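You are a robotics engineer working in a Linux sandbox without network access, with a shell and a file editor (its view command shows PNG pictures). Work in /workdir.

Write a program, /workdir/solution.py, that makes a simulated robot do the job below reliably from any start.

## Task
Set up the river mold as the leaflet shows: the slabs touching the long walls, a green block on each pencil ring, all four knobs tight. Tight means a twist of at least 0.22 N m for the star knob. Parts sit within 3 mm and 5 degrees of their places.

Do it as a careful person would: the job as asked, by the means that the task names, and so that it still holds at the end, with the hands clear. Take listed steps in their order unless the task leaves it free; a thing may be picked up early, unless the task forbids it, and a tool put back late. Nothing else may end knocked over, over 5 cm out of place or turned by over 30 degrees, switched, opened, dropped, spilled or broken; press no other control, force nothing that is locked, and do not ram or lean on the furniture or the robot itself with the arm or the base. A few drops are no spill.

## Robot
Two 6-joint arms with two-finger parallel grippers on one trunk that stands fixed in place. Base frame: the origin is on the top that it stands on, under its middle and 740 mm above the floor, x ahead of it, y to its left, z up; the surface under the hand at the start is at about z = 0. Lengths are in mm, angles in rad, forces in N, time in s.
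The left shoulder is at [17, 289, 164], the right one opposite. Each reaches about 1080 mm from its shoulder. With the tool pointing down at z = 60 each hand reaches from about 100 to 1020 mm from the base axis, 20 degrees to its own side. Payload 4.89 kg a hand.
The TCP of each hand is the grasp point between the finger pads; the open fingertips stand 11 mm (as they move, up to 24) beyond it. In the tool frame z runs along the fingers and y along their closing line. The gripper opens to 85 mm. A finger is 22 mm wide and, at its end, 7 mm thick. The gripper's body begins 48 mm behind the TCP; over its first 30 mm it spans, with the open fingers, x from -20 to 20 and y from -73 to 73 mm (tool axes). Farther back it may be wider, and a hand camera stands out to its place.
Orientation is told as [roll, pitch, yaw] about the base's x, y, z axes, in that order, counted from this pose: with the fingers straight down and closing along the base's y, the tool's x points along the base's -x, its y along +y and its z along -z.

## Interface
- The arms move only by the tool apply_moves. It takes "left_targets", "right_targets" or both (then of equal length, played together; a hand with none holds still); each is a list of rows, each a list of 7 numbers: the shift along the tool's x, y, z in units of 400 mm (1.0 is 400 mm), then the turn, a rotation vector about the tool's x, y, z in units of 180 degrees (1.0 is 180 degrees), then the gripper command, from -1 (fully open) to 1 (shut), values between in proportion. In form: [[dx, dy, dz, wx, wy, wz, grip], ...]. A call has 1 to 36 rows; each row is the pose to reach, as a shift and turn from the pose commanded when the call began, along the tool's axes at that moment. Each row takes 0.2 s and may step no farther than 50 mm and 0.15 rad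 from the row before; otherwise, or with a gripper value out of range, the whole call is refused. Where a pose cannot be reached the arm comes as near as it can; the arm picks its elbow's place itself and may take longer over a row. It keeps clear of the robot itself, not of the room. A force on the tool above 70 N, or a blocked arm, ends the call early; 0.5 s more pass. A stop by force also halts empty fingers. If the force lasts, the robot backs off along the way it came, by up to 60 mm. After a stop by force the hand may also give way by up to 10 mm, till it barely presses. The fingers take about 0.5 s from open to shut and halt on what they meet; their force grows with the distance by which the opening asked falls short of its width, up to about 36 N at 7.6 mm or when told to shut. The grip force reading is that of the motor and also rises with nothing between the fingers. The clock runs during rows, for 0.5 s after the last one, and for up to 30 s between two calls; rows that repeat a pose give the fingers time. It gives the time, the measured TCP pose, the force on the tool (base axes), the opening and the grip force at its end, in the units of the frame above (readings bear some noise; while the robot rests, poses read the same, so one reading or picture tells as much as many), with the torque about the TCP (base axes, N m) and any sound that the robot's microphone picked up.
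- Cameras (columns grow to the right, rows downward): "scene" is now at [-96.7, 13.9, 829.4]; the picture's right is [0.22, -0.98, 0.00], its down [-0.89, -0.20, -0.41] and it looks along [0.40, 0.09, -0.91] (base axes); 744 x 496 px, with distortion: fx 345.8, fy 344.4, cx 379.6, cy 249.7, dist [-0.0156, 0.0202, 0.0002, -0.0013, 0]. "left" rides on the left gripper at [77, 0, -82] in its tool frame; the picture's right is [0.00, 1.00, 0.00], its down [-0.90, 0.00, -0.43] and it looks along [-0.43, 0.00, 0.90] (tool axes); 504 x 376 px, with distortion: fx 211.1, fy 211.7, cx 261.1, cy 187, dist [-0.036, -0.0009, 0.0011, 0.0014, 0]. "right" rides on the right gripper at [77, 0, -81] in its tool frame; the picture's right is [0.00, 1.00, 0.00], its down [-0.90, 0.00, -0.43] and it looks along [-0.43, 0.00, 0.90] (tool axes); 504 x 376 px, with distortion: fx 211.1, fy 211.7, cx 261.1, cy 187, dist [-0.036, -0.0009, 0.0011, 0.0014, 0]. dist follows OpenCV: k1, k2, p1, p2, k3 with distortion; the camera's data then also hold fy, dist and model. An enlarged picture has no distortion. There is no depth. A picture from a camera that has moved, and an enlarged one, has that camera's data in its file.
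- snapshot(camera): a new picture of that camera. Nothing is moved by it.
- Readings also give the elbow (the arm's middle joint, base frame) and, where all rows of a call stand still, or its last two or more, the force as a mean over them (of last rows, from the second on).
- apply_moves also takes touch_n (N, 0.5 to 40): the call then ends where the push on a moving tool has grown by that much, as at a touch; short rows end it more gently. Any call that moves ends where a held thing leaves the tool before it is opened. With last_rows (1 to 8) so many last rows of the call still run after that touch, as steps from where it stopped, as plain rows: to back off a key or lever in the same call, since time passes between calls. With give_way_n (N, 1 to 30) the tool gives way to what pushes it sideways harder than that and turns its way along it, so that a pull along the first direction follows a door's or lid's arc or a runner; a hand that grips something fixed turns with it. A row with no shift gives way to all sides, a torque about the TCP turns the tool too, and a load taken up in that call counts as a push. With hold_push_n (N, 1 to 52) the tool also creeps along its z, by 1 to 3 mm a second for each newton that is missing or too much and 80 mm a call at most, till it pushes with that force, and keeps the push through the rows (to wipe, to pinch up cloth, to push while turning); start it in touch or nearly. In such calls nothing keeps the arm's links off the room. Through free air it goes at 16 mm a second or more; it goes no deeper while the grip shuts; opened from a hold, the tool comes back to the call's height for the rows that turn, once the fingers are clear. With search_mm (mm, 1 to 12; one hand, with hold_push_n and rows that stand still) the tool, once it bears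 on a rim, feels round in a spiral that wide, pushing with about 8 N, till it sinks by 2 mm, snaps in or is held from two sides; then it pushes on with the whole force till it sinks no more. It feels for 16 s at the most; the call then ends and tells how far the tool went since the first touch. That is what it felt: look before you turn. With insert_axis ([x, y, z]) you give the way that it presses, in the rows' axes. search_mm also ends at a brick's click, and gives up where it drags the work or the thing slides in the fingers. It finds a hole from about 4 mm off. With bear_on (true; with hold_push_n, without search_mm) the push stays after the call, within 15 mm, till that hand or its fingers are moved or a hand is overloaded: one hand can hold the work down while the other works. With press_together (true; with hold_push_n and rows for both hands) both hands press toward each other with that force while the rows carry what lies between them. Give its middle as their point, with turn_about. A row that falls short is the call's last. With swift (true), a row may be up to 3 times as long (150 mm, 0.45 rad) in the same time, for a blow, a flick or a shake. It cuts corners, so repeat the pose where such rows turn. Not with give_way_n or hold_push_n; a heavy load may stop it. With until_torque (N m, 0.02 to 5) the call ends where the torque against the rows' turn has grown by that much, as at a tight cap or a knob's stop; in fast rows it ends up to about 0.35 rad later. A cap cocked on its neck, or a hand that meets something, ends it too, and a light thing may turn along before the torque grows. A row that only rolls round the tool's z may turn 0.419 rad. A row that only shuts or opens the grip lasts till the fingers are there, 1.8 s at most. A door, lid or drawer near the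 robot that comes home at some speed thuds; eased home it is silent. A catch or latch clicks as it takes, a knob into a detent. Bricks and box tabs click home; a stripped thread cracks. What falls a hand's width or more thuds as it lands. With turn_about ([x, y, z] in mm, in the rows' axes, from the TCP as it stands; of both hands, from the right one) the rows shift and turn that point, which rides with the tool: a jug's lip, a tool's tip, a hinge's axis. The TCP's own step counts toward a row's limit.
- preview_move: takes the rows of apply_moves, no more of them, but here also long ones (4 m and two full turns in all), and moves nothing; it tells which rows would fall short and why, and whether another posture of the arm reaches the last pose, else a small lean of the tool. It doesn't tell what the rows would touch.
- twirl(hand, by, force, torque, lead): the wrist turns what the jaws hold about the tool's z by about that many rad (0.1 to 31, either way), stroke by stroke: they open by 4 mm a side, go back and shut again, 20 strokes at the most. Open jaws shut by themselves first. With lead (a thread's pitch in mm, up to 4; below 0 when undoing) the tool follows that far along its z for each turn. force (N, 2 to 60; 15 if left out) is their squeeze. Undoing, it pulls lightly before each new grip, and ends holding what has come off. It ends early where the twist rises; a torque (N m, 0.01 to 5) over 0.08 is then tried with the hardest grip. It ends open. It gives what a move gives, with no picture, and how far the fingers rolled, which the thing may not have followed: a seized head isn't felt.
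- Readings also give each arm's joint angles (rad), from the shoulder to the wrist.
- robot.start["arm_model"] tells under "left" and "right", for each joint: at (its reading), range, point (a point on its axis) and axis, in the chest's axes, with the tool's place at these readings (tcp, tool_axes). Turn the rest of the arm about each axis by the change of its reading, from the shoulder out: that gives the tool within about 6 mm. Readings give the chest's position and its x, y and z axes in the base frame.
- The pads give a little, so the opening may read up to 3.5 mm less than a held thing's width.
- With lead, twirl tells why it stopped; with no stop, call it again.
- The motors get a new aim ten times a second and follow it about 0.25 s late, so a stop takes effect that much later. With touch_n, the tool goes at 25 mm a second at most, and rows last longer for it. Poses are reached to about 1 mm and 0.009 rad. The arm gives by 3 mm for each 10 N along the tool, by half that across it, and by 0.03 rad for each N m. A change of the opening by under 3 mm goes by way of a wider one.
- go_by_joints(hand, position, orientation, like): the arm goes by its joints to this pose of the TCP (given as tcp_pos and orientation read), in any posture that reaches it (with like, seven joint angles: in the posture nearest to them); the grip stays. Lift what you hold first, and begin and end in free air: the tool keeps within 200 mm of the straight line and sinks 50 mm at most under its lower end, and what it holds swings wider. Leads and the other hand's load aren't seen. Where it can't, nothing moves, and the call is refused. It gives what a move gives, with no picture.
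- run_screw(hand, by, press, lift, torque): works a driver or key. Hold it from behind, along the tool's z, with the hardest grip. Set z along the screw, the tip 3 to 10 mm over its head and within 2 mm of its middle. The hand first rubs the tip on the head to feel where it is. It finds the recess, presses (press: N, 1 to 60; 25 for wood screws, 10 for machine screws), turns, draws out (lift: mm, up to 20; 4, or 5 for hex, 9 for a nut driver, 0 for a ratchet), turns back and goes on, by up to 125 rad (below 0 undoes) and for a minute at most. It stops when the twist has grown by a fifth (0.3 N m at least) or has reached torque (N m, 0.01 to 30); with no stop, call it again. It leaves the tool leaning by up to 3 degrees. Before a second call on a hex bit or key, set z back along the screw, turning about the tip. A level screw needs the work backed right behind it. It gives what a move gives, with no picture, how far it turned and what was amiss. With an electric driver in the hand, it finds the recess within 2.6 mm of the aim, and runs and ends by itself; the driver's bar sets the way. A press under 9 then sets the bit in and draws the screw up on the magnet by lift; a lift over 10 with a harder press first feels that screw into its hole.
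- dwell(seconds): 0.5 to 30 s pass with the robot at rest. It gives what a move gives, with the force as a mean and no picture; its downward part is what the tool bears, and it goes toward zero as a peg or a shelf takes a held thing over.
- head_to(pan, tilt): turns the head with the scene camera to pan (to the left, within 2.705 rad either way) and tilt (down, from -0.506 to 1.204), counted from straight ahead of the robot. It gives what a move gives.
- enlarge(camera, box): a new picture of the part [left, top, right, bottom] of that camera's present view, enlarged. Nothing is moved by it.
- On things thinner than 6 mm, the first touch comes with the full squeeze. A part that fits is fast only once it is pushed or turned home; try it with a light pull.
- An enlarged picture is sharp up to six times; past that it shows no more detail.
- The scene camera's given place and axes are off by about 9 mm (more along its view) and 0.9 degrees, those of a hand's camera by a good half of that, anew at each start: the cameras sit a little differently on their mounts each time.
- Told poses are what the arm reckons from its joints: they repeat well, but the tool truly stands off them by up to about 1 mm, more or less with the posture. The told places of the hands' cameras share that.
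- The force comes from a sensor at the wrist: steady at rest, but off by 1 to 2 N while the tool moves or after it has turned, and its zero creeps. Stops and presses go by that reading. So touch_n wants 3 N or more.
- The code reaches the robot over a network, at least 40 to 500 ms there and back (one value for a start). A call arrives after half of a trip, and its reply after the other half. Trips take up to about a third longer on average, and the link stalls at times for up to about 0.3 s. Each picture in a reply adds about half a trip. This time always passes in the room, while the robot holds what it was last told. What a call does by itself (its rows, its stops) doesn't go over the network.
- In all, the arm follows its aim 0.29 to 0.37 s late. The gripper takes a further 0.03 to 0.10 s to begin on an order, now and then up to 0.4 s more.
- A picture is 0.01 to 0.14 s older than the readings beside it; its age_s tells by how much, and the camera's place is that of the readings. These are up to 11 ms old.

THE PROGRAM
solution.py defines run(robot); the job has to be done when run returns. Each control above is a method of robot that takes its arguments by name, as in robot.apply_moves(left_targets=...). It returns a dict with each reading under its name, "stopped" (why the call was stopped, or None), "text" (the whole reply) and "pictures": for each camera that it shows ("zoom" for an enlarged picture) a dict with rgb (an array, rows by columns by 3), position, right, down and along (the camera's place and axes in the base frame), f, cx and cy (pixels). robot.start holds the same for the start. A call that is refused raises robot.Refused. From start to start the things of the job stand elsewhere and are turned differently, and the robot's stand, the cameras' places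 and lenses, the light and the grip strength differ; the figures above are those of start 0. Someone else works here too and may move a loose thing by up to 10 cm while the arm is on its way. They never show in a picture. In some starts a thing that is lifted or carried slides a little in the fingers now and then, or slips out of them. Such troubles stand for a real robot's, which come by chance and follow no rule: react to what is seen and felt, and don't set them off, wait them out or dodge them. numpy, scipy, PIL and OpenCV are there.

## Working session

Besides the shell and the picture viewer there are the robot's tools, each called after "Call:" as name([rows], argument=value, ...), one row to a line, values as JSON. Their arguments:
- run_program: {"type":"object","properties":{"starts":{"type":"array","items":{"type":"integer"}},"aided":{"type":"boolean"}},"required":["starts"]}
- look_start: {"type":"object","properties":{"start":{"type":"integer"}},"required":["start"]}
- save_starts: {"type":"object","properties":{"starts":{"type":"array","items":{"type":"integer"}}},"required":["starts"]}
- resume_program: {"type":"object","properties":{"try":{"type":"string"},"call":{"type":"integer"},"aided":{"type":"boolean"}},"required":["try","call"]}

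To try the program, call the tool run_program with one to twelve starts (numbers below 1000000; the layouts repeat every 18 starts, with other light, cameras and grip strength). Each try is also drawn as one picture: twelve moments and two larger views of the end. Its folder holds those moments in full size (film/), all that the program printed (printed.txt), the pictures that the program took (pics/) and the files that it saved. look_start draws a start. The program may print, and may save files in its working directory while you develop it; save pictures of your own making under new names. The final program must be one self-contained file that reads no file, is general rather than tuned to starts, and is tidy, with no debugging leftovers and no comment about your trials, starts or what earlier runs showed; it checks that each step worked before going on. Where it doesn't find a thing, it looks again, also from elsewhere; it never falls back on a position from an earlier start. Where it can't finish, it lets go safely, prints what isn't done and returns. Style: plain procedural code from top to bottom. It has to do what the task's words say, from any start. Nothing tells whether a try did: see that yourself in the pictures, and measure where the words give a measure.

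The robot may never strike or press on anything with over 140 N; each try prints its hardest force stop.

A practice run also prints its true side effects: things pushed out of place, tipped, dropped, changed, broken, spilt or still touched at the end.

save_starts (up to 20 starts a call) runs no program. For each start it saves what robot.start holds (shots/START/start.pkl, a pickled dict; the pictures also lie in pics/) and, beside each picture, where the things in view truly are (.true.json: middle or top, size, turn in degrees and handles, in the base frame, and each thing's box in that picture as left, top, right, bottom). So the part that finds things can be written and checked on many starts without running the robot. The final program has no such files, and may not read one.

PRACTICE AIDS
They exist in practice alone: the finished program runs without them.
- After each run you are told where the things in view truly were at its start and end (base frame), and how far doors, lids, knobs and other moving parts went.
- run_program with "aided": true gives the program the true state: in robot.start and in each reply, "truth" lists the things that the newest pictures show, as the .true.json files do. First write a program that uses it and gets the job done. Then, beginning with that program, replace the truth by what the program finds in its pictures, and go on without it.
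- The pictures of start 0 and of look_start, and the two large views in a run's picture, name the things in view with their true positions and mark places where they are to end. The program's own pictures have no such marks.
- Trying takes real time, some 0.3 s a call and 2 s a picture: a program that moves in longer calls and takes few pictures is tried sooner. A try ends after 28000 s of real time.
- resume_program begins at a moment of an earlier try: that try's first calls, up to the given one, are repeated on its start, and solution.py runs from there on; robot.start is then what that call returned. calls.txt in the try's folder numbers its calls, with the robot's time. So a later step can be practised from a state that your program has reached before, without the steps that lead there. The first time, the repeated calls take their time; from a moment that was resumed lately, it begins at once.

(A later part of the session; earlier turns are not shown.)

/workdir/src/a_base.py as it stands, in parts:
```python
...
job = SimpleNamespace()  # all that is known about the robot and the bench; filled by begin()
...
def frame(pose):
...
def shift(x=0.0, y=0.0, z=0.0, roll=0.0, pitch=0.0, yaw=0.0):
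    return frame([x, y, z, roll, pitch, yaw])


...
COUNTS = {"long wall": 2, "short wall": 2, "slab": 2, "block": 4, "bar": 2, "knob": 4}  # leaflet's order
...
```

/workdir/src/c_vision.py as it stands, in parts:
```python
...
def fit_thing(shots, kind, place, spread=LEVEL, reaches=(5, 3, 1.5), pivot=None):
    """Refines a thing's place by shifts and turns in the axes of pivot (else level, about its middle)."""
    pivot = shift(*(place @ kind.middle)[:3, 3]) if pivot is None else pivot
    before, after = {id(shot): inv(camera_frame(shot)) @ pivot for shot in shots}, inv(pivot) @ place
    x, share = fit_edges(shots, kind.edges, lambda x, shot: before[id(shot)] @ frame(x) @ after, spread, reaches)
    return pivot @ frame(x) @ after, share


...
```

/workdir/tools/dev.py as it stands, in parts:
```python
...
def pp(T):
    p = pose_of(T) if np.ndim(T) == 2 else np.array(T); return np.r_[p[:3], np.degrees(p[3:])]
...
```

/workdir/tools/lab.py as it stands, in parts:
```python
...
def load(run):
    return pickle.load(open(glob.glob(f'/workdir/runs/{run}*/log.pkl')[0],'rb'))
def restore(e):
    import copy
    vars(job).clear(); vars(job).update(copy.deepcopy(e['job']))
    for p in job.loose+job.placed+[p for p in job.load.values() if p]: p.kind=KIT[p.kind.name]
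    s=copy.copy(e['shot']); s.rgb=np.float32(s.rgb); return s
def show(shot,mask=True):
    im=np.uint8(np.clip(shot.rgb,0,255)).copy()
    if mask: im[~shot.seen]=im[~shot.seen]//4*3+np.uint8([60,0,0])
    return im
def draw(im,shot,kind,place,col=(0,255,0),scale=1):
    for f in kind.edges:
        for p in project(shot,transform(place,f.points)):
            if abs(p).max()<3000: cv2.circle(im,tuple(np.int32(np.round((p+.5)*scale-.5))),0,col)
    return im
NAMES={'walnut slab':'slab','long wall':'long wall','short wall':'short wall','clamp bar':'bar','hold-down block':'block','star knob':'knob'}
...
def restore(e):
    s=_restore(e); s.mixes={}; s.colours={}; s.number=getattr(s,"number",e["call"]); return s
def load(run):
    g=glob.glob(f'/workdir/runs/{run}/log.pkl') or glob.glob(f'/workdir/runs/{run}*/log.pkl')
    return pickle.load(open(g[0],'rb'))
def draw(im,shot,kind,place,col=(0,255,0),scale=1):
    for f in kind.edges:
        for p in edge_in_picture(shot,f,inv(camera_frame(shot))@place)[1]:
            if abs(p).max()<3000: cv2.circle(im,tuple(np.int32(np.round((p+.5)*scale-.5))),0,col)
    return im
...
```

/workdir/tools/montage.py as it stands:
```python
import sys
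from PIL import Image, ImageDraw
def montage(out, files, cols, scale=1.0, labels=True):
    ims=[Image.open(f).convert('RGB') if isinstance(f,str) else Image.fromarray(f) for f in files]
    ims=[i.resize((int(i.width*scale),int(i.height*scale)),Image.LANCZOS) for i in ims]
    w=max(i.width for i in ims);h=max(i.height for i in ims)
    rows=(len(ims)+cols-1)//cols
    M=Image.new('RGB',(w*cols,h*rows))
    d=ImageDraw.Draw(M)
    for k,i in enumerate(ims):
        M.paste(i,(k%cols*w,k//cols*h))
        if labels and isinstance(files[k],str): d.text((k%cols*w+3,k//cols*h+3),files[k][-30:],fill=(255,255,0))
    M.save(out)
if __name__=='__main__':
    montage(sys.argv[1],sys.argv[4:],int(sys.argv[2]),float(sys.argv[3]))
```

```bash
cd /workdir && cat src/d_scan.py src/e_begin.py; echo ------; cat tools/dev.py tools/lab.py tools/collect.py tools/ed.py; echo -----; cat tmp/t1.py tmp/t4.py tmp/t5.py; cat build.sh py pr
```

```text
# ---------------------------------------------------------------- keeping track of the loose parts

class Part:
    def __init__(self, kind, place):
        self.kind, self.frame = kind, place
        self.held = None  # its frame in the hand that has it
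        self.seen_in, self.sharpness = 0, 0.0  # the last picture that showed it; pixels per mm behind its frame
        self.grooves = 0.0  # how surely a long wall's grooves are on the side that its frame says


def missing(kind):
    known = job.loose + job.placed + [part for part in job.load.values() if part]
    return COUNTS[kind.name] - sum(part.kind is kind for part in known)


def open_bench(shot):
    """The picture without the mold, the leaflet, what the hands hold and all beyond the bench."""
    sheet = transform(job.leaflet @ shift(pitch=SHEET_PITCH), at_height(along_outline(SHEET, 400)[0], 0))
    corners = job.bench.mean(0) + along_outline(rectangle(*np.ptp(job.bench, axis=0)), 400)[0]
    hidden = silhouette(shot, sheet, 3) | ~silhouette(shot, np.vstack([at_height(corners, z) for z in (0, 45)]))
    for stud in STUDS:
        hidden |= silhouette(shot, transform(job.plate, grid([-4, 4], [-4, 4], [PLATE_TOP, STUD_TOP]) + (*stud, 0)))
    carried = [Part(part.kind, frame(job.aim[hand]) @ part.held) for hand, part in job.load.items() if part]
    return without(shot, hidden | shadow_of(shot, [Part(KIT["plate"], job.plate)] + job.placed + carried))


def groove_contrast(shot, place):
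    """How much darker a long wall's top is where its grooves should be than across from them."""
    spots = grid([x + step for x in (-GROOVE_X, GROOVE_X) for step in (-3, 0, 3)], [6.5, 7.5], [44])
    grooves, across = (project(shot, transform(place, spots * (1, side, 1))) for side in (-1, 1))
    darker = np.log((sample(shot.rgb[..., 0], across) + 20) / (sample(shot.rgb[..., 0], grooves) + 20))
    return (darker * (sample(shot.seen, grooves) & sample(shot.seen, across))).mean()


def note(shot, part, place):
    """Takes over the place at which a picture shows a part, unless a much closer picture gave it."""
    sharpness = shot.f / norm(place[:3, 3] - shot.told[:3, 3])
    part.seen_in = shot.number
    if sharpness < 0.7 * part.sharpness and norm((place - part.frame)[:3, 3]) < 5:
        return
    part.frame, part.sharpness = place, sharpness
    if part.kind.name == "long wall" and place[2, 2] > 0.9 and sharpness > 0.6:
        part.grooves += sharpness ** 2 * groove_contrast(shot, place)
        if part.grooves < 0:
            part.frame, part.grooves = place @ shift(yaw=np.pi), -part.grooves


def follow(shot, part):
    """Refines a known part's place; forgets the part where the picture shows that it has gone."""
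    shot = without(shot, shadow_of(shot, [other for other in job.loose if other is not part]))
    if judge(shot, part.kind, part.frame).in_view < 0.3:
        return
    place, share = fit_thing([shot], part.kind, part.frame)
    verdict = judge(shot, part.kind, place)
    if share + verdict.score > 1.15 and verdict.score > 0.35:
        note(shot, part, place)
    elif verdict.score < 0.25 and verdict.in_view > 0.6 and norm(place[:3, 3] - shot.told[:3, 3]) < 3.3 * shot.f:
        job.loose.remove(part)


def discover(shot, kind, lie=np.eye(4)):
    """Adds the parts of this kind that the picture shows and that aren't known yet."""
    shot = without(shot, shadow_of(shot, job.loose))
    likely = ndimage.binary_fill_holes(colours(shot)[kind.colour] * shot.seen > 0.5)
    patches, _ = ndimage.label(ndimage.binary_opening(likely))
    for label in np.flatnonzero(np.bincount(patches.ravel())[1:] > 1.2 * kind.length) + 1:
        for _ in range(4):
            place, score = best_place(shot, (patches == label) & shot.seen, kind, lie)
            if score < 0.4:
                break
            place, share = fit_thing([shot], kind, place)
            verdict = judge(shot, kind, place)
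            if share + verdict.score < 1.35 or verdict.score < 0.5 or verdict.in_view < 0.75 or verdict.ends < 2:
                break
            job.loose.append(Part(kind, place))
            note(shot, job.loose[-1], place)
            shot = without(shot, shadow_of(shot, job.loose[-1:]))


def scan(shot):
    shot = open_bench(shot)
    for part in list(job.loose):
        follow(shot, part)
    for name in COUNTS:
        discover(shot, KIT[name])


def begin(robot):
    start = robot.start
    vars(job).clear()
    vars(job).update(
        robot=robot, reply=start, lens=start["pictures"], pictures=0, loose=[], placed=[], blue={}, plate_for={},
        fix={camera: np.zeros(6) for camera in HANDS + ("scene",)}, load=dict.fromkeys(HANDS),
        bias={hand: np.zeros(3) for hand in HANDS}, gap=dict.fromkeys(HANDS, 85.0),
        base={hand: np.add(start["arm_model"][hand]["point"][0], start["chest position"]) for hand in HANDS})
    job.aim = {hand: measured(hand) for hand in HANDS}
    job.bench = np.array([job.base["right"][:2], job.base["left"][:2] + (400, 0)])  # until it is seen


def get_bearings():
    for hand in HANDS:
        straight(hand, raised(job.aim[hand], max(0, 320 - job.aim[hand][2])))
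        straight(hand, raised(PARK[hand], 20), rest=2)
    shot = look("scene")
    find_bench(shot)
    find_plate(shot)
    find_leaflet(shot)
    for hand in ("right", "left"):
        calibrate(hand)
    calibrate_scene(shot)
    find_bench(shot)
    find_leaflet(shot)


------

# ---- development hooks
import pickle, time, copy, traceback
np.set_printoptions(suppress=True, precision=2, linewidth=200)
LOG = []; DEV = SimpleNamespace(tag='', truth=[], calls=0)
class Rec:
    def __init__(s, r): s.r = r; s.start = r.start
    def __getattr__(s, n):
        def f(**k):
            r = getattr(s.r, n)(**k); DEV.calls += 1
            if 'truth' in r: DEV.truth = r['truth']
            extra = [l for l in r['text'].split('\n') if not l.startswith(('left_', 'right_', 'chest', 'head', 'clock', 'taken', 'left joints', 'right joints'))]
            if extra and n not in ('snapshot', 'enlarge'): print('   [%d %s t=%s]' % (DEV.calls, n, r.get('clock')), ' | '.join(extra)[:330])
            return r
        return f
def state():
    return copy.deepcopy({k: v for k, v in vars(job).items() if k not in ('robot', 'lens', 'reply')} | {'reply': {k: v for k, v in job.reply.items() if k not in ('pictures', 'truth')}}, {id(k): k for k in KIT.values()})
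_look = look
def look(camera, *a, **k):
    aim = job.aim[camera].copy() if camera in HANDS else None
    s = _look(camera, *a, **k)
    c = copy.copy(s); c.rgb = np.uint8(np.clip(s.rgb + .5, 0, 255))
    LOG.append(dict(shot=c, job=state(), truth=DEV.truth, tag=DEV.tag, call=DEV.calls, by=[f.name for f in traceback.extract_stack()[-5:-1]], drift=None if aim is None else job.aim[camera] - aim))
    return s
def pp(T):
    p = pose_of(T) if np.ndim(T) == 2 else np.array(T); return np.r_[p[:3], np.degrees(p[3:])]
_run = run
def run(robot):
    import sys
    t0 = time.time(); c0 = time.process_time(); out = sys.stdout; sys.stdout = open('log.txt', 'w', buffering=1)
    try: _run(Rec(robot))
    except BaseException: traceback.print_exc(file=sys.stdout, limit=-5); raise
    finally:
        pickle.dump(LOG, open('log.pkl', 'wb'))
        print('real', round(time.time() - t0), 'cpu', round(time.process_time() - c0), 'pictures', len(LOG))
        sys.stdout.close(); sys.stdout = out; print(''.join(l[:200] for l in open('log.txt').readlines()[-2:]))
"""Offline helpers: load a run's log and restore the job state of any picture."""
import sys,pickle,time,glob; sys.path.insert(0,'/workdir'); sys.path.insert(0,'/workdir/tools')
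import solution as S
from solution import *
from montage import montage
def load(run):
    return pickle.load(open(glob.glob(f'/workdir/runs/{run}*/log.pkl')[0],'rb'))
def restore(e):
    import copy
    vars(job).clear(); vars(job).update(copy.deepcopy(e['job']))
    for p in job.loose+job.placed+[p for p in job.load.values() if p]: p.kind=KIT[p.kind.name]
    s=copy.copy(e['shot']); s.rgb=np.float32(s.rgb); return s
def show(shot,mask=True):
    im=np.uint8(np.clip(shot.rgb,0,255)).copy()
    if mask: im[~shot.seen]=im[~shot.seen]//4*3+np.uint8([60,0,0])
    return im
def draw(im,shot,kind,place,col=(0,255,0),scale=1):
    for f in kind.edges:
        for p in project(shot,transform(place,f.points)):
            if abs(p).max()<3000: cv2.circle(im,tuple(np.int32(np.round((p+.5)*scale-.5))),0,col)
    return im
NAMES={'walnut slab':'slab','long wall':'long wall','short wall':'short wall','clamp bar':'bar','hold-down block':'block','star knob':'knob'}
def from_truth(t):
    k=KIT[NAMES[t['name']]]
    return SimpleNamespace(kind=k,frame=shift(t['centre'][0],t['centre'][1],t['foot_top_z'][0],yaw=np.radians(t['yaw']+(90 if k.name in('short wall','bar') else 0))))
_restore=restore
def restore(e):
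    s=_restore(e); s.mixes={}; s.colours={}; s.number=getattr(s,"number",e["call"]); return s
def load(run):
    g=glob.glob(f'/workdir/runs/{run}/log.pkl') or glob.glob(f'/workdir/runs/{run}*/log.pkl')
    return pickle.load(open(g[0],'rb'))
def draw(im,shot,kind,place,col=(0,255,0),scale=1):
    for f in kind.edges:
        for p in edge_in_picture(shot,f,inv(camera_frame(shot))@place)[1]:
            if abs(p).max()<3000: cv2.circle(im,tuple(np.int32(np.round((p+.5)*scale-.5))),0,col)
    return im
def truths(e): return [from_truth(t) for t in e['truth'] if t['name'] in NAMES]
def err(p,T):
    c=[t for t in T if t.kind is p.kind]
    if not c: return np.full(3,999.)
    t=min(c,key=lambda t:norm(t.frame[:3,3]-p.frame[:3,3])); d=pose_of(inv(t.frame)@p.frame)
    return np.r_[d[:2],np.degrees(wrap(d[5]+(np.pi/2 if p.kind.name=='knob' else 0),p.kind.period)) if p.kind.period else 0]
NAMES={'walnut slab':'slab','long wall':'long wall','short wall':'short wall','clamp bar':'bar','hold-down block':'block','star knob':'knob'}
def from_truth(t):
    k=KIT[NAMES[t['name']]]
    return SimpleNamespace(kind=k,frame=shift(t['centre'][0],t['centre'][1],yaw=np.radians(t['yaw']+(90 if k.name in('short wall','bar') else 0))))
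def absorb():
    for t in DEV.truth:
        if t['name'] in NAMES and t['foot_top_z'][0]<3:
            p=from_truth(t)
            same=[q for q in job.loose if q.kind is p.kind]
            near=min(same,key=lambda q:norm(q.frame[:2,3]-p.frame[:2,3]),default=None)
            d=norm(near.frame[:2,3]-p.frame[:2,3]) if near else 999
            if d<15: near.frame=p.frame
            elif len(same)<COUNTS[p.kind.name]: job.loose.append(p)
            else:
                c=[q for q in same if all(norm(q.frame[:2,3]-np.array(u['centre'][:2]))>5 for u in DEV.truth)]
                near=min(c,key=lambda q:norm(q.frame[:2,3]-p.frame[:2,3]))
                print('MOVED',p.kind.name,pp(near.frame),pp(p.frame),DEV.tag,job.reply['clock']); near.frame=p.frame
def run(robot):
    begin(robot); DEV.truth=robot.start['truth']; absorb()
    get_bearings(); absorb()
    print('bench',job.bench.ravel(),'leaflet',pp(job.leaflet))
    for h in HANDS: print(h,'fix',pp(job.fix[h]),'plate',pp(job.plate_for[h]),job.bias[h])
    DEV.tag='survey'; look('scene'); absorb()
    park('left'); look('left'); absorb(); look('right'); absorb()
    travel('right',np.array([280,-100,250,0,0,0.])); look('right'); absorb(); look('scene'); absorb()
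    print(len(job.loose))
    for name in COUNTS:
      for n,part in enumerate([p for p in job.loose if p.kind.name==name][:2]):
        kind=part.kind; hand='left' if name in('long wall','slab') else 'right'
        try:
            park(OTHER[hand]); gap=kind.width+10
            def choose():
                z=kind.height-kind.bite+finger_reach(kind.width)
                ys=[0] if kind.length>50 else np.arange(7)*LOBE
                G=np.array([pose_of(part.frame@shift(yaw=y-(np.pi/2 if name=='knob' else 0))@shift(kind.grip_x,kind.grip_y,z,yaw=f)) for y in ys for f in (0,np.pi)])
                c=clearance(hand,G,gap,obstacles(part)); k=np.argmax(np.minimum(c,10)-abs(G[:,5]))
                if c[k]<2: raise Trouble('no grasp %s'%c.max())
                return G[k]
            g=choose()
            DEV.tag='hover '+name
            travel(hand,pose_of(frame(g)@(shift(-35,0,130) if kind.length>200 else shift(0,0,90))),85); look(hand); absorb(); g=choose()
            DEV.tag='pre '+name
            travel(hand,raised(g,kind.bite+12),gap); look(hand); absorb(); g=choose()
            straight(hand,raised(g,kind.bite+12))
            ok=straight(hand,g,step=5,touch_n=8); set_gap(hand,0)
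            print(name,pp(part.frame),ok,'width',opening(hand),job.reply[hand+'_wrist_force'],job.reply[hand+'_gripper_force'])
            job.loose.remove(part) if False else None
            job.loose=[p for p in job.loose if p is not part]; part.held=inv(frame(job.aim[hand]))@part.frame; job.load[hand]=part
            DEV.tag='shut '+name; look(hand)
            straight(hand,raised(g,60))
            s=1-2*n
            T={'long wall':shift(0,85*s,100,yaw=np.pi*n),'short wall':shift(136*s,0,70,yaw=np.pi/2),'slab':shift(0,22*s,105,yaw=np.pi*n),'bar':shift(70*s,0,102,yaw=np.pi/2),'block':shift(70*s,53,80),'knob':shift(70*s,85,103)}[name]
            T=job.plate@T; goal=pose_of(T@inv(part.held))
            if hand=='right': goal[5]=0
            travel(hand,goal)
            DEV.tag='held '+name; look(hand)
            now=frame(job.aim[hand])@part.held; c=transform(now,[(0,0,kind.height/2)])[0]
            print('   held: expected',c,pp(now)[5],[(t['centre'],t['yaw'],t['tilt']) for t in DEV.truth if NAMES.get(t['name'])==name and t['centre'][2]>40],opening(hand))
            DEV.tag='heldzoom '+name; look(hand,at=transform(frame(job.aim[hand]),[(0 if kind.length<50 else -70,0,-10)])[0],zoom=3.5)
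            travel(hand,raised(g,60)); straight(hand,raised(g,8)); straight(hand,raised(g,-3),step=3,touch_n=5)
            print('   down at',job.aim[hand][2]-g[2],job.reply[hand+'_wrist_force'])
            set_gap(hand,gap); job.load[hand]=None; job.loose.append(part); straight(hand,raised(g,60))
        except Trouble as e:
            print('TROUBLE',name,pp(part.frame),e,opening(hand))
            if job.load[hand]:
                job.load[hand]=None; job.loose.append(part); set_gap(hand,85); straight(hand,raised(job.aim[hand],60),rest=3); DEV.tag='lost '+name; look(hand); print([t for t in DEV.truth if NAMES.get(t['name'])==name]); absorb()
def sub(p,old,new,n=1):
    p='/workdir/'+p; s=open(p).read(); assert s.count(old)==n,(p,s.count(old),old); open(p,'w').write(s.replace(old,new))
def put(p,name,new):
    """replace top-level def by name"""
    import re
    p='/workdir/'+p; s=open(p).read(); a=s.index('def '+name+'('); m=re.search(r'\n\n+(?=\S)|\n*\Z',s[a:]); open(p,'w').write(s[:a]+new.strip('\n')+s[a+m.start():])
-----
import sys,pickle,time; sys.path.insert(0,'.'); sys.path.insert(0,'tools')
from solution import *
from montage import montage
class Fake:
    def __init__(s,d): s.start=d
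    def snapshot(s,camera): return s.start
ims=[]
for s in range(18):
    d=pickle.load(open(f'shots/{s}/start.pkl','rb')); begin(Fake(d)); t=time.time()
    shot=look('scene'); find_bench(shot); find_plate(shot); find_leaflet(shot)
    print(s,job.bench.ravel(),pp(job.plate),pp(job.leaflet),round(time.time()-t,1), arm_links('right',job.aim['right'][None])[0][4][0]-d['right_elbow'])
    if s in(0,5,12):
      for shot in (shot,look('right')):
        im=np.uint8(np.clip(shot.rgb,0,255)); im[~shot.seen]=im[~shot.seen]//2+np.uint8([90,0,0])
        cv2.polylines(im,[np.int32(project(shot,transform(job.leaflet@shift(pitch=SHEET_PITCH),at_height(SHEET,0))))],True,(0,255,0)); ims.append(im)
montage('tmp/m1.png',ims[::2]+ims[1::2],3,0.8)
from lab import *
ims=[]
for r in sys.argv[1:]:
    L=load(r)
    for i,e in enumerate(L):
        if e['tag'].split(' ')[0] not in('','survey','hover'): continue
        s=restore(e); 
        if i<10:
            aim=job.aim; restore(L[10]); job.aim=aim
        job.loose=[]; t=time.time(); scan(s); T=truths(e); im=show(open_bench(s)); bad=0
        out=[]
        for p in job.loose:
            d=err(p,T); draw(im,s,p.kind,p.frame)
            if abs(d[:2]).max()>(6 if s.camera=='scene' else 3.5) or abs(d[2])>(10 if p.kind.round else 2): out.append(('BAD',p.kind.name,d)); bad=1
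        for q in T:
            v=judge(open_bench(s),q.kind,q.frame)
            if v.in_view>.9 and v.ends==2 and abs(err(q,job.loose)[:2]).max()>8 and s.f/norm(q.frame[:3,3]-s.told[:3,3])>(.5 if s.camera!='scene' else 0):
                pl,sh=fit_thing([s],q.kind,q.frame@shift(yaw=-np.pi/2*q.kind.round)); out.append(('MISS',q.kind.name,round(sh,2),round(judge(s,q.kind,pl).score,2))); draw(im,s,q.kind,pl,(255,0,255)); bad=1
        if bad: print(len(ims),r,i,e['tag'],s.camera,len(job.loose),round(time.time()-t,1),*out); ims.append(im)
    print(r,'last time',time.time()-t)
if ims: montage('tmp/m1.png',ims[:9],3,.8)
# tracking through a whole log, groove contrast, in-hand fits
from lab import *
for r in sys.argv[1:]:
    L=load(r); 
    for i,e in enumerate(L[9:],9):
        tag=e['tag'].split(' ')[0]; name=e['tag'][len(tag)+1:]
        if tag not in('survey','hover','pre'): continue
        s=restore(e); T=truths(e); job.loose=[Part(p.kind,p.frame@shift(1,-1,yaw=-np.pi/2*p.kind.round)) for p in job.loose]; before=list(job.loose)
        tgt=min(before,key=lambda p:norm(p.frame[:2,3]-job.aim[s.camera][:2])) if name else None
        scan(s)
        out=[('gone',p.kind.name,pp(p.frame)[:2]) for p in before if p not in job.loose]+[('new',p.kind.name,pp(p.frame)[:2]) for p in job.loose if p not in before]
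        out+=[('off',p.kind.name,err(p,T)) for p in job.loose if p.seen_in and 999>abs(err(p,T)[:2]).max()>4.5]
        if tgt and not tgt.seen_in: out.append(('unseen',judge(open_bench(s),tgt.kind,tgt.frame)))
        out+=[('g',round(p.grooves,2),round(p.sharpness,2),int(min(T,key=lambda t:norm(t.frame[:3,3]-p.frame[:3,3])).frame[:3,0]@p.frame[:3,0]>0)) for p in job.loose if p.grooves]
        if out: print(r,i,e['tag'],*out)
#!/bin/sh
# usage: build.sh [extra files]
cd /workdir && cat src/*.py "$@" > solution.py
#!/bin/sh
cd /workdir && PYTHONPATH=$PYTHONPATH:/workdir/tools exec python "$@"
#!/bin/sh
for d in /workdir/runs/$1*; do echo "== $d"; grep -v '^ *$' $d/log.txt | cut -c1-${2:-240}; done
```

View /workdir/start0/pics/000_scene.png

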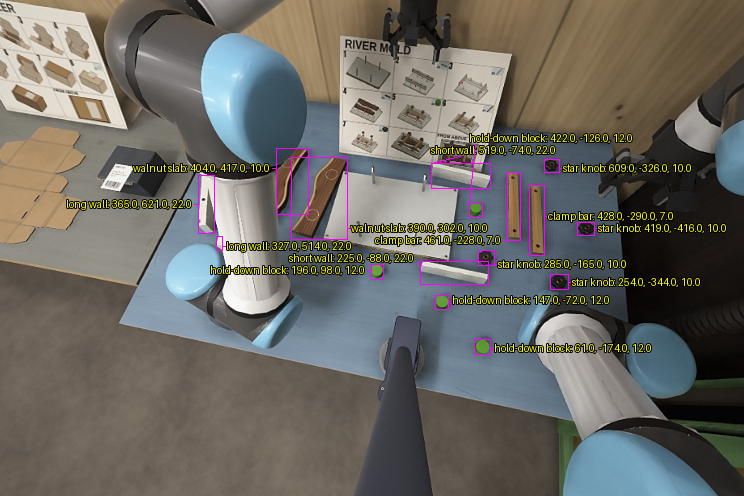

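```bash
cd /workdir && ./build.sh tools/collect.py tools/dev.py && ./py tmp/t1.py; cat > tmp/lay.py <<'E'
from lab import *
import json
def layout(s):
    T={}
    for f in glob.glob(f'shots/{s}/**/*.true.json',recursive=True):
        d=json.load(open(f)); d=d if isinstance(d,list) else d.get('things',d)
        for t in d:
            if t['name'] in NAMES: T[t['name'],tuple(t['centre'])]=t
    return list(T.values())
if __name__=='__main__':
    for s in range(18):
        L=layout(s); print(s,len(L),' '.join(n+':'+' '.join('(%d,%d,%d)'%(*t['centre'][:2],t['yaw']) for t in L if NAMES[t['name']]==n) for n in COUNTS))
    print(L[0])
E
./py tmp/lay.py
```

```text
0 [ -50. -528.  770.  660.] [373.35  81.75   0.02  -0.01   0.    91.42] [563.35  72.     0.     0.     0.     3.44] 1.0 [[ 0.38 -0.07  0.51]]
1 [ -52. -506.  750.  686.] [368.21  86.1   -0.03   0.     0.    89.03] [549.21  78.     0.     0.     0.    -2.29] 1.0 [[-0.12 -0.1  -0.28]]
2 [ -70. -502.  740.  704.] [355.95  94.22   0.03  -0.01  -0.    88.67] [503.95 106.     0.     0.     0.    -3.44] 1.1 [[-0.47 -0.09  0.05]]
3 [ -56. -502.  736.  688.] [360.86  95.13  -0.02   0.     0.    90.24] [538.86 110.     0.     0.     0.    -1.15] 0.7 [[-0.14  0.42 -0.35]]
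4 [ -42. -506.  764.  694.] [382.05  96.23   0.01  -0.    -0.    91.19] [536.05  94.     0.     0.     0.    -4.58] 1.1 [[-0.34 -0.44 -0.66]]
5 [ -32. -484.  762.  706.] [384.85 108.12   0.01  -0.01  -0.    90.  ] [562.85 148.     0.     0.     0.    -1.15] 1.0 [[-0.01  0.52  0.31]]
6 [ -54. -498.  744.  700.] [367.48  97.49   0.03  -0.01  -0.    90.56] [551.48 158.     0.     0.     0.     0.  ] 0.7 [[ 0.17 -0.14  0.4 ]]
7 [ -50. -516.  762.  700.] [376.71  91.37   0.01  -0.01   0.    90.47] [566.71 160.     0.     0.     0.     0.  ] 0.8 [[-0.32 -0.19 -0.26]]
8 [ -56. -522.  756.  672.] [369.82  81.13   0.02  -0.01  -0.    90.86] [514.82 118.     0.     0.     0.    -1.15] 1.1 [[-0.18  0.09  0.6 ]]
9 [ -50. -492.  726.  682.] [359.35  94.45  -0.01   0.     0.    90.04] [528.35 140.     0.     0.     0.     0.  ] 0.8 [[ 0.1  -0.25  0.51]]
10 [ -40. -502.  764.  696.] [378.89  94.52   0.02  -0.01  -0.    89.61] [553.89 174.     0.     0.     0.    -4.58] 0.9 [[-0.03  0.39 -0.3 ]]
11 [ -62. -498.  742.  704.] [363.25 102.27   0.02  -0.01  -0.    90.48] [535.25 130.     0.     0.     0.    -1.15] 0.7 [[0.52 0.13 0.01]]
12 [ -42. -488.  726.  678.] [363.2   96.25  -0.02   0.     0.    90.27] [544.2  212.     0.     0.     0.    -1.15] 0.8 [[ 0.36 -0.25 -0.14]]
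13 [ -46. -498.  752.  702.] [374.13  98.07   0.04  -0.01  -0.    89.23] [534.13  62.     0.     0.     0.     0.  ] 1.1 [[ 0.54  0.23 -0.31]]
14 [ -70. -542.  718.  654.] [349.56  52.94   0.03  -0.    -0.    90.21] [506.56 134.     0.     0.     0.    -3.44] 1.1 [[ 0.23 -0.76  0.16]]
15 [ -48. -530.  770.  694.] [381.04  89.84   0.    -0.     0.    89.86] [565.04  58.     0.     0.     0.    -2.29] 0.8 [[ 0.58 -0.35  0.29]]
16 [ -46. -496.  754.  698.] [372.5   97.36   0.01  -0.01  -0.    89.16] [559.5   88.     0.     0.     0.    -1.15] 0.6 [[0.11 0.19 0.47]]
17 [ -62. -504.  712.  662.] [346.28  82.29  -0.01   0.     0.    90.41] [524.28 144.     0.     0.     0.     2.29] 0.7 [[-0.09 -0.66  0.15]]
0 16 long wall:(327,514,5) (365,621,-160) short wall:(519,-74,-5) (225,-88,178) slab:(390,302,173) (404,417,-5) block:(196,98,43) (61,-174,-98) (147,-72,17) (422,-126,-45) bar:(428,-290,-87) (461,-228,94) knob:(419,-416,-16) (254,-344,71) (609,-326,14) (285,-165,122)
1 16 long wall:(378,582,-171) (517,507,173) short wall:(366,-126,-73) (202,-66,-33) slab:(392,317,180) (336,419,-4) block:(279,-225,-48) (489,-176,-33) (222,178,-109) (424,-194,-179) bar:(431,-441,-86) (508,-351,-111) knob:(84,-122,-38) (178,-272,-122) (289,-359,-89) (564,-182,22)
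2 16 long wall:(425,615,172) (514,469,4) short wall:(386,-98,79) (345,-186,-103) slab:(159,273,17) (361,394,-1) block:(195,-25,63) (231,32,47) (226,93,-164) (492,-377,-171) bar:(552,-252,-76) (349,-332,-87) knob:(181,-94,-148) (398,-437,106) (305,-262,-56) (151,-224,-119)
3 16 long wall:(457,506,9) (380,580,-2) short wall:(436,-133,-86) (461,-203,-104) slab:(373,310,0) (327,404,-172) block:(249,-413,163) (499,38,-69) (113,-142,-19) (223,-118,-67) bar:(471,-272,-87) (178,-315,84) knob:(401,-407,149) (328,-222,-169) (579,-338,78) (165,-56,44)
4 14 long wall:(403,476,-5) (431,585,-20) short wall:(466,-409,81) (448,-175,-90) slab:(293,304,5) (373,400,0) block:(285,-165,-169) (610,-201,177) (140,97,-147) (170,45,3) bar:(486,-275,-87) (468,-328,-91) knob:(423,-131,173) (100,-169,-78)
5 15 long wall:(526,485,4) short wall:(402,-111,-82) (410,-161,-85) slab:(283,315,0) (354,409,1) block:(498,81,-128) (356,-209,170) (415,-247,84) (198,104,-125) bar:(574,-256,-86) (453,-327,-90) knob:(231,-246,133) (334,-438,-64) (420,-417,-131) (221,-314,-134)
6 15 long wall:(455,471,5) (357,590,-172) short wall:(473,-97,-85) (534,-193,117) slab:(373,310,0) (373,400,0) block:(314,-155,92) (111,11,-81) (286,-259,4) (184,137,-163) bar:(462,-269,-90) (584,-380,80) knob:(227,-156,-150) (268,-391,127) (382,-199,-15)
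7 14 long wall: short wall:(166,-87,-3) (641,-154,65) slab:(398,311,-1) (383,405,0) block:(281,-151,-109) (331,-271,-144) (215,-186,-5) (195,102,-100) bar:(490,-267,-82) (469,-333,-88) knob:(61,-292,-154) (68,-178,-88) (441,-137,-126) (242,-391,145)
8 16 long wall:(339,578,-8) (311,486,-175) short wall:(454,-130,-93) (445,-191,71) slab:(242,306,4) (304,412,1) block:(228,-257,132) (217,-450,-37) (227,-153,155) (227,-323,109) bar:(494,-279,-84) (469,-380,-114) knob:(198,78,177) (209,-80,-19) (129,-177,107) (316,-252,-132)
9 16 long wall:(374,502,-8) (267,620,-8) short wall:(411,-149,86) (368,-430,162) slab:(366,307,1) (340,419,2) block:(197,13,-36) (309,-312,-4) (240,-206,-26) (53,-278,-58) bar:(498,-269,-87) (453,-327,-90) knob:(369,-208,151) (479,-458,-164) (304,-210,162) (533,-145,56)
10 15 long wall:(483,477,2) short wall:(161,77,13) (520,-172,-113) slab:(358,307,0) (350,396,-5) block:(536,-91,109) (143,-292,-86) (310,-381,94) (244,-319,-85) bar:(454,-275,91) (538,-386,-125) knob:(47,-220,41) (185,-87,-74) (390,-140,-178) (266,-202,-152)
11 15 long wall:(375,474,0) (419,565,15) short wall:(430,-110,-93) (400,-196,-90) slab:(353,314,3) (395,410,0) block:(239,-287,34) (151,1,6) (103,-219,37) (420,-154,171) bar:(385,-256,-86) (450,-395,132) knob:(276,-131,-77) (89,-32,38) (309,-347,103)
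12 16 long wall:(429,497,0) (358,573,173) short wall:(430,-142,-69) (525,-216,-83) slab:(237,313,177) (347,410,4) block:(160,48,-47) (171,-253,135) (314,-142,-69) (261,-308,-175) bar:(417,-275,-97) (485,-405,108) knob:(250,-431,53) (45,-133,-174) (152,-160,-143) (21,-224,-37)
13 16 long wall:(342,480,2) (323,601,-6) short wall:(473,-424,-103) (427,-114,114) slab:(345,314,4) (422,411,2) block:(142,-66,-42) (145,2,51) (474,-192,144) (273,-183,-77) bar:(384,-273,76) (367,-355,94) knob:(96,-264,-29) (238,-111,-66) (176,-176,42) (320,-430,7)
14 15 long wall:(369,426,0) (367,565,142) short wall:(440,-172,-96) (453,-240,-112) slab:(370,259,-1) (333,356,-1) block:(189,-41,-63) (383,-425,-45) (133,-97,33) (259,-154,-3) bar:(426,-314,-90) (637,-378,7) knob:(178,-195,177) (445,-414,54) (261,-319,68)
15 14 long wall: short wall:(532,-208,-83) (291,-372,8) slab:(297,317,-180) (275,402,-2) block:(236,100,167) (184,-273,10) (411,-392,-113) (316,-246,86) bar:(514,-306,83) (242,-143,-88) knob:(257,-212,-8) (397,-181,-34) (160,49,-67) (172,-337,81)
16 16 long wall:(363,475,4) (337,550,-176) short wall:(368,-168,-97) (510,-274,88) slab:(331,309,4) (373,400,0) block:(217,-293,-139) (102,-214,-18) (205,-33,111) (501,-14,115) bar:(514,-229,-89) (535,-378,-99) knob:(336,-294,97) (313,-414,-101) (143,34,-109) (243,-353,71)
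17 16 long wall:(462,480,-8) (513,582,-15) short wall:(458,-392,72) (186,-124,-1) slab:(365,313,2) (314,402,0) block:(234,7,-169) (176,127,-17) (110,-245,9) (149,72,-79) bar:(484,-210,-110) (487,-312,80) knob:(263,-198,-172) (408,-120,53) (542,-98,8) (210,-312,-126)
{'name': 'walnut slab', 'centre': [365.0, 313.0, 10.0], 'size': [258.0, 63.0, 20.0], 'yaw': 2.0, 'tilt': 0, 'foot_top_z': [0.0, 20.0], 'box': [330, -28, 390, 104]}
```

```bash
cd /workdir && ./py - <<'E'
from lab import *
d=pickle.load(open('shots/7/start.pkl','rb'))
print(d['arm_model']['right']['point'], d['chest position'])
print(glob.glob('shots/7/**/*',recursive=True))
ims=[]
for s in (7,9,10,12):
    d=pickle.load(open(f'shots/{s}/start.pkl','rb'))
    im=d['pictures']['scene']['rgb'][200:496,330:744]; ims.append(cv2.resize(im,None,fx=2,fy=2,interpolation=cv2.INTER_CUBIC))
montage('tmp/m1.png',ims,2,1)
E
cat tmp/selfc.py
```

```text
[[60.0, -420.0, 0.0], [123.5, -297.5, 0.0], [123.5, -297.5, 0.0], [-23.2, -369.0, 413.7], [322.2, -548.0, 366.2], [380.7, -435.3, 366.2], [469.6, -481.4, 266.3]] [-0.2, -0.0, 163.9]
['shots/7/start.pkl', 'shots/7/pics', 'shots/7/pics/000_scene.png', 'shots/7/pics/000_left.json', 'shots/7/pics/000_left.png', 'shots/7/pics/000_scene.json', 'shots/7/pics/000_scene.true.json', 'shots/7/pics/000_right.true.json', 'shots/7/pics/000_right.png', 'shots/7/pics/000_left.true.json', 'shots/7/pics/000_right.json']
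from lab import *
import re,collections
restore(load('010_start1')[12]); job.aim={h:PARK[h].copy() for h in HANDS}
D=sum([pickle.load(open(f,'rb')) for f in glob.glob('runs/011*/prev.pkl')],[])
C=collections.Counter(); good=[];bad=[]
def feats(h,P):
    links,al=arm_links(h,P); pts=transform(frame(P),gripper_points(85)); g=gripper_points(85)
    cam=pts[:,g[:,0]<-60]; fing=pts[:,g[:,0]>=-60]
    F={}
    for j,n in enumerate(['base','shoulder','upper','elbow','fore']):
        if j==3: continue
        for i,m in [(4,'fore'),(5,'w1'),(6,'w2'),(7,'w3')]:
            if i-j<2 or (i==4 and j==2) or (j==4 and i==6): continue
            c,r=spheres([links[i]],15); F[m+'-'+n]=gap_to_capsules(c,r,[links[j]])
        F['cam-'+n]=gap_to_capsules(cam,0,[links[j]]); F['grip-'+n]=gap_to_capsules(fing,0,[links[j]])
    c,r=spheres(links[1:],15); F['arm-mast']=gap_to_capsules(c,r,MAST);F['grip-mast']=gap_to_capsules(pts,0,MAST)
    F['span']=norm(links[4][1]-links[0][1],axis=1)-118
    F['away']=norm((links[6][1]-links[0][1])[:,:2],axis=1)-134
    return F,al
for h,P,t in D:
    m=re.search(r'\(row (\d+): ([^;]*); short by ([\d.]+)',t)
    why=m.group(2) if m else 'ok'; k=int(m.group(1))-1 if m else 36
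    C[why,k>4]+=1
    if k<=4: continue
    F,al=feats(h,P[4:]); X=np.array(list(F.values())).T
    good+=list(X[:k-4])
    if m: bad.append((why,h,P[k],X[k-4],al[k-4]))
print(C); names=list(F); good=np.array(good)
lo=good.min(0); print({n:(round(a),round(b)) for n,a,b in zip(names,lo,np.percentile(good,.3,axis=0))})
R=collections.defaultdict(list)
for why,h,p,x,al in bad:
    k=np.argmin(x); R[why[:30],names[k]].append(round(x[k]))
for k,v in R.items(): print(k,len(v),np.percentile(v,[0,10,50,90,97,100]))
```

View /workdir/tmp/m1.png

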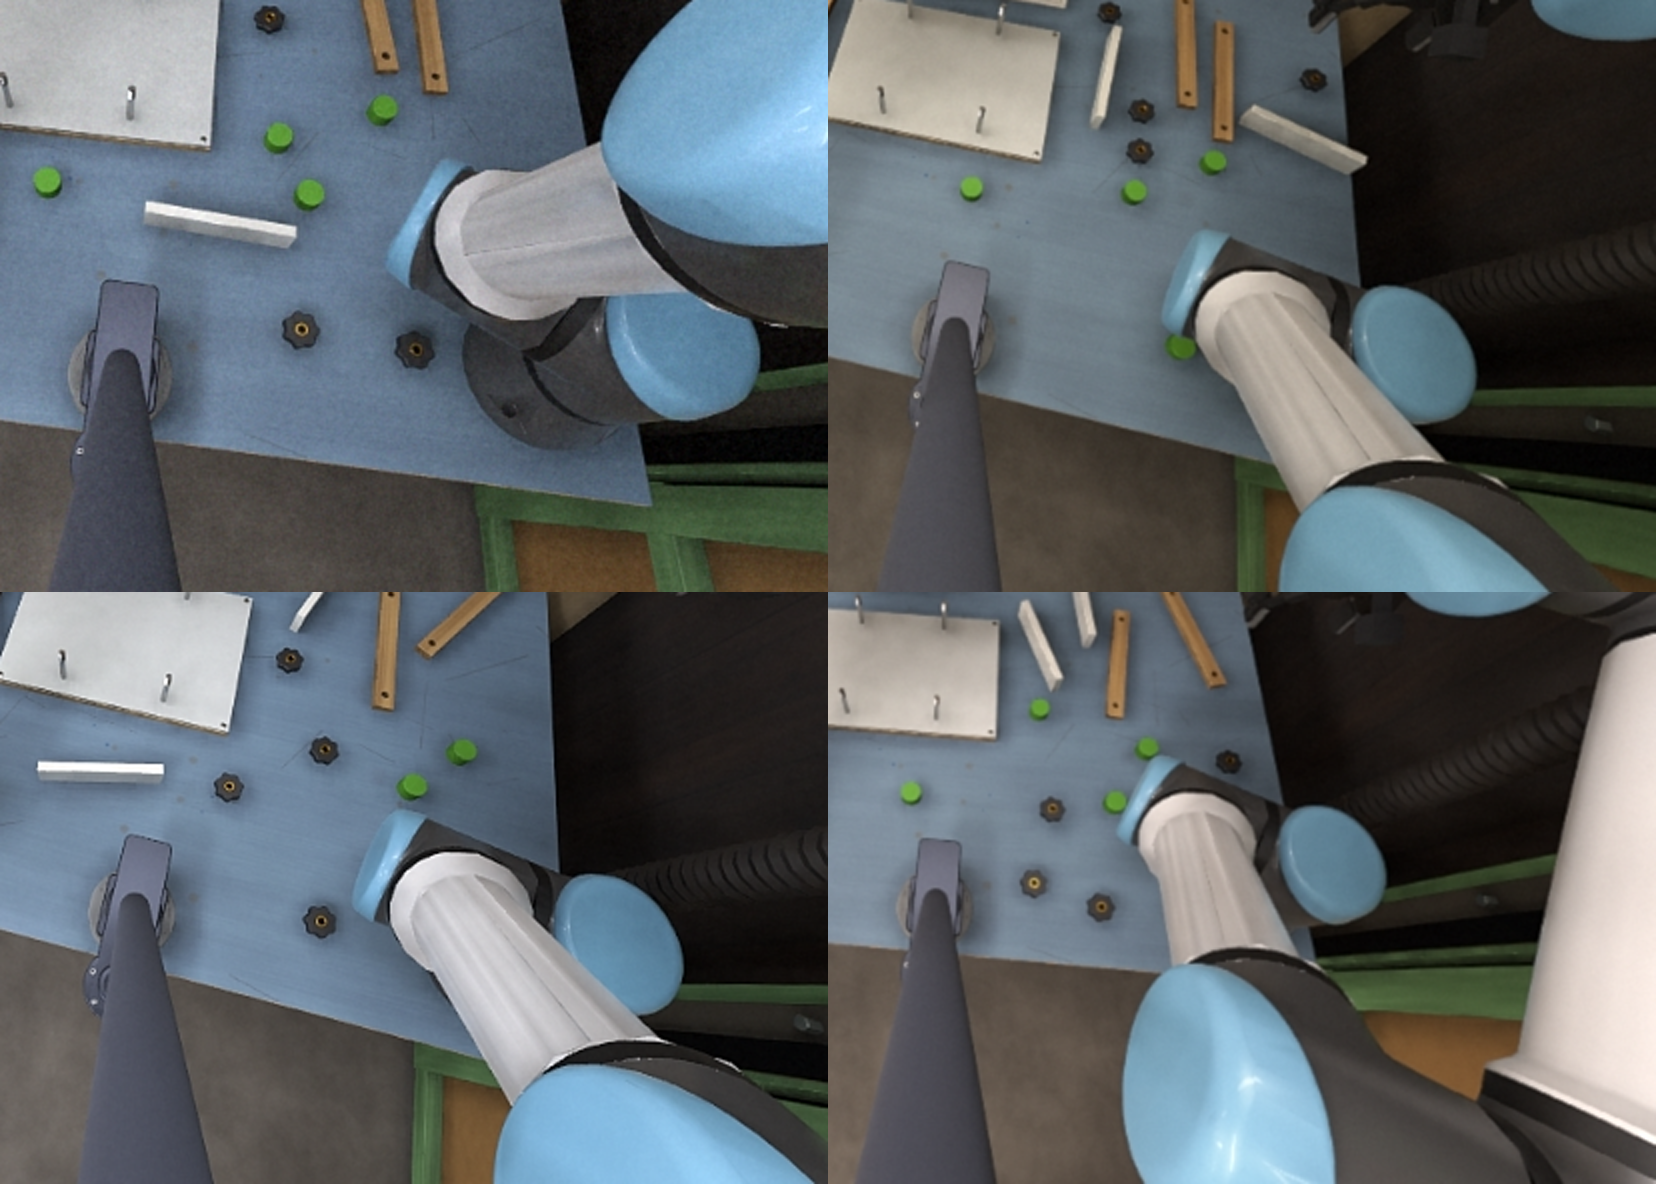

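```bash
cd /workdir && cat > tmp/t6.py <<'E'
from lab import *
ims=[]
for r in sys.argv[1:]:
    L=load(r)
    for i,e in enumerate(L):
        if not e['tag'].startswith('held '): continue
        s=restore(e); h=s.camera; p=job.load[h]; H=frame(job.aim[h]); k=p.kind
        place=H@p.held@shift(yaw=-np.pi/2*k.round)
        T=[t for t in e['truth'] if NAMES.get(t['name'])==k.name and t['centre'][2]>40]
        piv=H@shift(z=-12)
        pl,sh=fit_thing([s],k,place,(5,.7,5,.004,.15,.015),(6,4,2,1.2),piv)
        d=pp(inv(piv)@pl@inv(place)@piv); c=(pl@k.middle)[:3,3]
        print(r[4:],i,k.name,'share %.2f'%sh,d,'| err',c-T[0]['centre'] if T else None,T and T[0]['tilt'])
        if 'wall' in k.name: ims.append(draw(show(s),s,k,pl))
montage('tmp/m1.png',ims[:8],4,.9)
E
./py tmp/t6.py 010_start1 010_start2 010_start4 010_start15
```

```text
start1 17 long wall share 0.73 [-0.15 -0.28  2.46  0.    1.41  0.06] | err [0.06 1.44 2.33] 0
start1 22 long wall share 0.66 [-1.03 -0.14  2.66  0.    2.22  0.29] | err [-0.01  0.72  3.41] 0
start1 27 short wall share 0.97 [ 0.6   1.48 -3.82 -0.01 -2.92 -0.41] | err [ 2.52  0.61 -3.76] 1
start1 32 slab share 1.00 [ 0.04  0.04 -0.13 -0.03 -0.06 -0.53] | err [ 0.31  0.08 -0.41] 0
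start1 37 slab share 0.96 [-2.51  0.4  -1.7   0.02 -3.81 -0.32] | err [-0.1  0.6 -0.1] 4
start1 42 block share 1.00 [ 1.61  0.93 -2.19  0.02 -2.59  0.02] | err [ 2.74  0.27 -2.66] 0
start1 47 block share 1.00 [ 2.08  0.75 -2.36  0.02 -4.24  0.02] | err [ 2.25 -0.57 -2.49] 0
start1 52 bar share 0.92 [ 1.09  1.23 -0.32  0.01 -0.45  0.05] | err [ 0.98 -0.03 -0.08] 1
start2 17 long wall share 0.88 [-1.12 -0.13  0.37  0.    1.12  0.02] | err [-0.32  0.58 -0.02] 1
start2 26 short wall share 0.85 [ 2.64  1.53 -4.49 -0.01 -2.64 -0.04] | err [ 3.99  2.14 -4.3 ] 0
start2 31 short wall share 0.95 [ 3.12  1.03 -5.45 -0.03  0.21 -0.25] | err [ 3.31  1.14 -6.12] 0
start2 36 slab share 1.00 [-0.21  0.33 -0.25  0.01 -0.66 -0.15] | err [-0.32 -0.37 -0.84] 0
start2 41 block share 1.00 [ 3.9   0.62 -5.07  0.02 -4.82  0.02] | err [ 4.31  1.56 -4.91] 0
start2 46 block share 1.00 [ 3.08  0.55 -4.52  0.02 -4.98  0.02] | err [ 4.38  1.23 -3.78] 1
start2 51 bar share 0.91 [ 0.38  0.98 -1.36  0.01 -0.72 -0.07] | err [ 1.09  1.7  -1.  ] 0
start2 56 bar share 0.92 [ 1.07  0.98 -1.87  0.01 -0.43  0.02] | err [ 1.93  1.33 -1.55] 1
start2 61 knob share 0.95 [ 1.47  0.18  1.27 -0.01  1.18  0.07] | err [0.49 1.55 1.2 ] 2
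start4 17 long wall share 0.86 [ 0.3   0.55 -0.61 -0.01 -0.87 -0.08] | err [-0.04  1.45 -0.27] 0
start4 22 long wall share 0.76 [ 0.65  0.31  0.39 -0.   -0.71  0.01] | err [-0.16 -0.48 -0.54] 1
start4 27 short wall share 0.94 [ 2.12  1.18 -4.24 -0.01 -2.07  0.45] | err [ 2.95  1.57 -4.47] 1
start4 32 short wall share 0.93 [ 1.4   0.98 -3.88 -0.01 -2.38  0.31] | err [ 2.15  1.8  -3.92] 0
start4 37 slab share 0.99 [ 0.06  0.62  0.08  0.01 -0.3  -0.16] | err [ 0.13  0.42 -0.56] 0
start4 42 slab share 1.00 [-0.24  0.53 -1.42  0.01 -0.49 -0.08] | err [-0.14 -0.74 -1.08] 0
start4 47 block share 1.00 [ 1.42  0.33 -2.7   0.01 -1.55  0.  ] | err [ 0.98  0.93 -3.07] 1
start4 52 block share 1.00 [ 2.7   0.45 -2.29  0.02 -4.82  0.01] | err [ 0.69  0.94 -1.96] 0
start4 57 bar share 0.87 [ 0.95  0.71 -0.89  0.01  0.09  0.3 ] | err [ 1.3   1.3  -1.24] 0
start4 62 bar share 0.87 [ 1.34  0.64 -0.44  0.01 -0.06  0.11] | err [ 1.33  1.15 -1.04] 0
start4 67 knob share 0.74 [-0.33  0.77  0.71 -0.   -0.35  0.05] | err [-0.49  0.51  0.67] 0
start15 17 long wall share 0.67 [ 0.04  0.69  2.92 -0.01  1.42 -0.32] | err [-0.49  0.16  3.4 ] 0
start15 22 long wall share 0.86 [-0.25  0.19  0.45 -0.    0.05  0.35] | err [0.05 1.22 1.11] 1
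start15 27 short wall share 0.91 [ 3.95  1.14 -7.82 -0.01 -3.73  0.22] | err [ 4.5   1.98 -2.36] 1
start15 32 short wall share 0.85 [ 1.72  0.86 -6.16 -0.01 -4.71 -0.06] | err [ 4.45  0.49 -0.8 ] 0
start15 37 slab share 0.17 [-1.66  0.06  1.08  0.    4.74 -0.08] | err None []
start15 42 slab share 0.46 [ -0.16   0.27  -2.96   0.   -10.16   0.3 ] | err [-0.16  0.28 -2.99] 17
start15 47 block share 1.00 [ 2.48  0.38 -2.33  0.01 -1.16  0.  ] | err [ 3.3   0.5  -2.07] 1
start15 52 bar share 0.96 [ 2.36  0.65 -0.16  0.01  0.13  0.18] | err [ 2.05  1.   -0.71] 0
start15 57 bar share 0.96 [ 2.08  0.59 -0.3   0.01 -0.07 -0.26] | err [1.64 0.81 0.13] 0
start15 62 knob share 0.98 [-0.35  1.09  2.49  0.01  1.14 -0.05] | err [-0.15  0.94  1.64] 1
start15 67 knob share 0.97 [-0.61 -0.19  2.7  -0.01  1.08 -0.04] | err [0.16 1.04 2.26] 2
```

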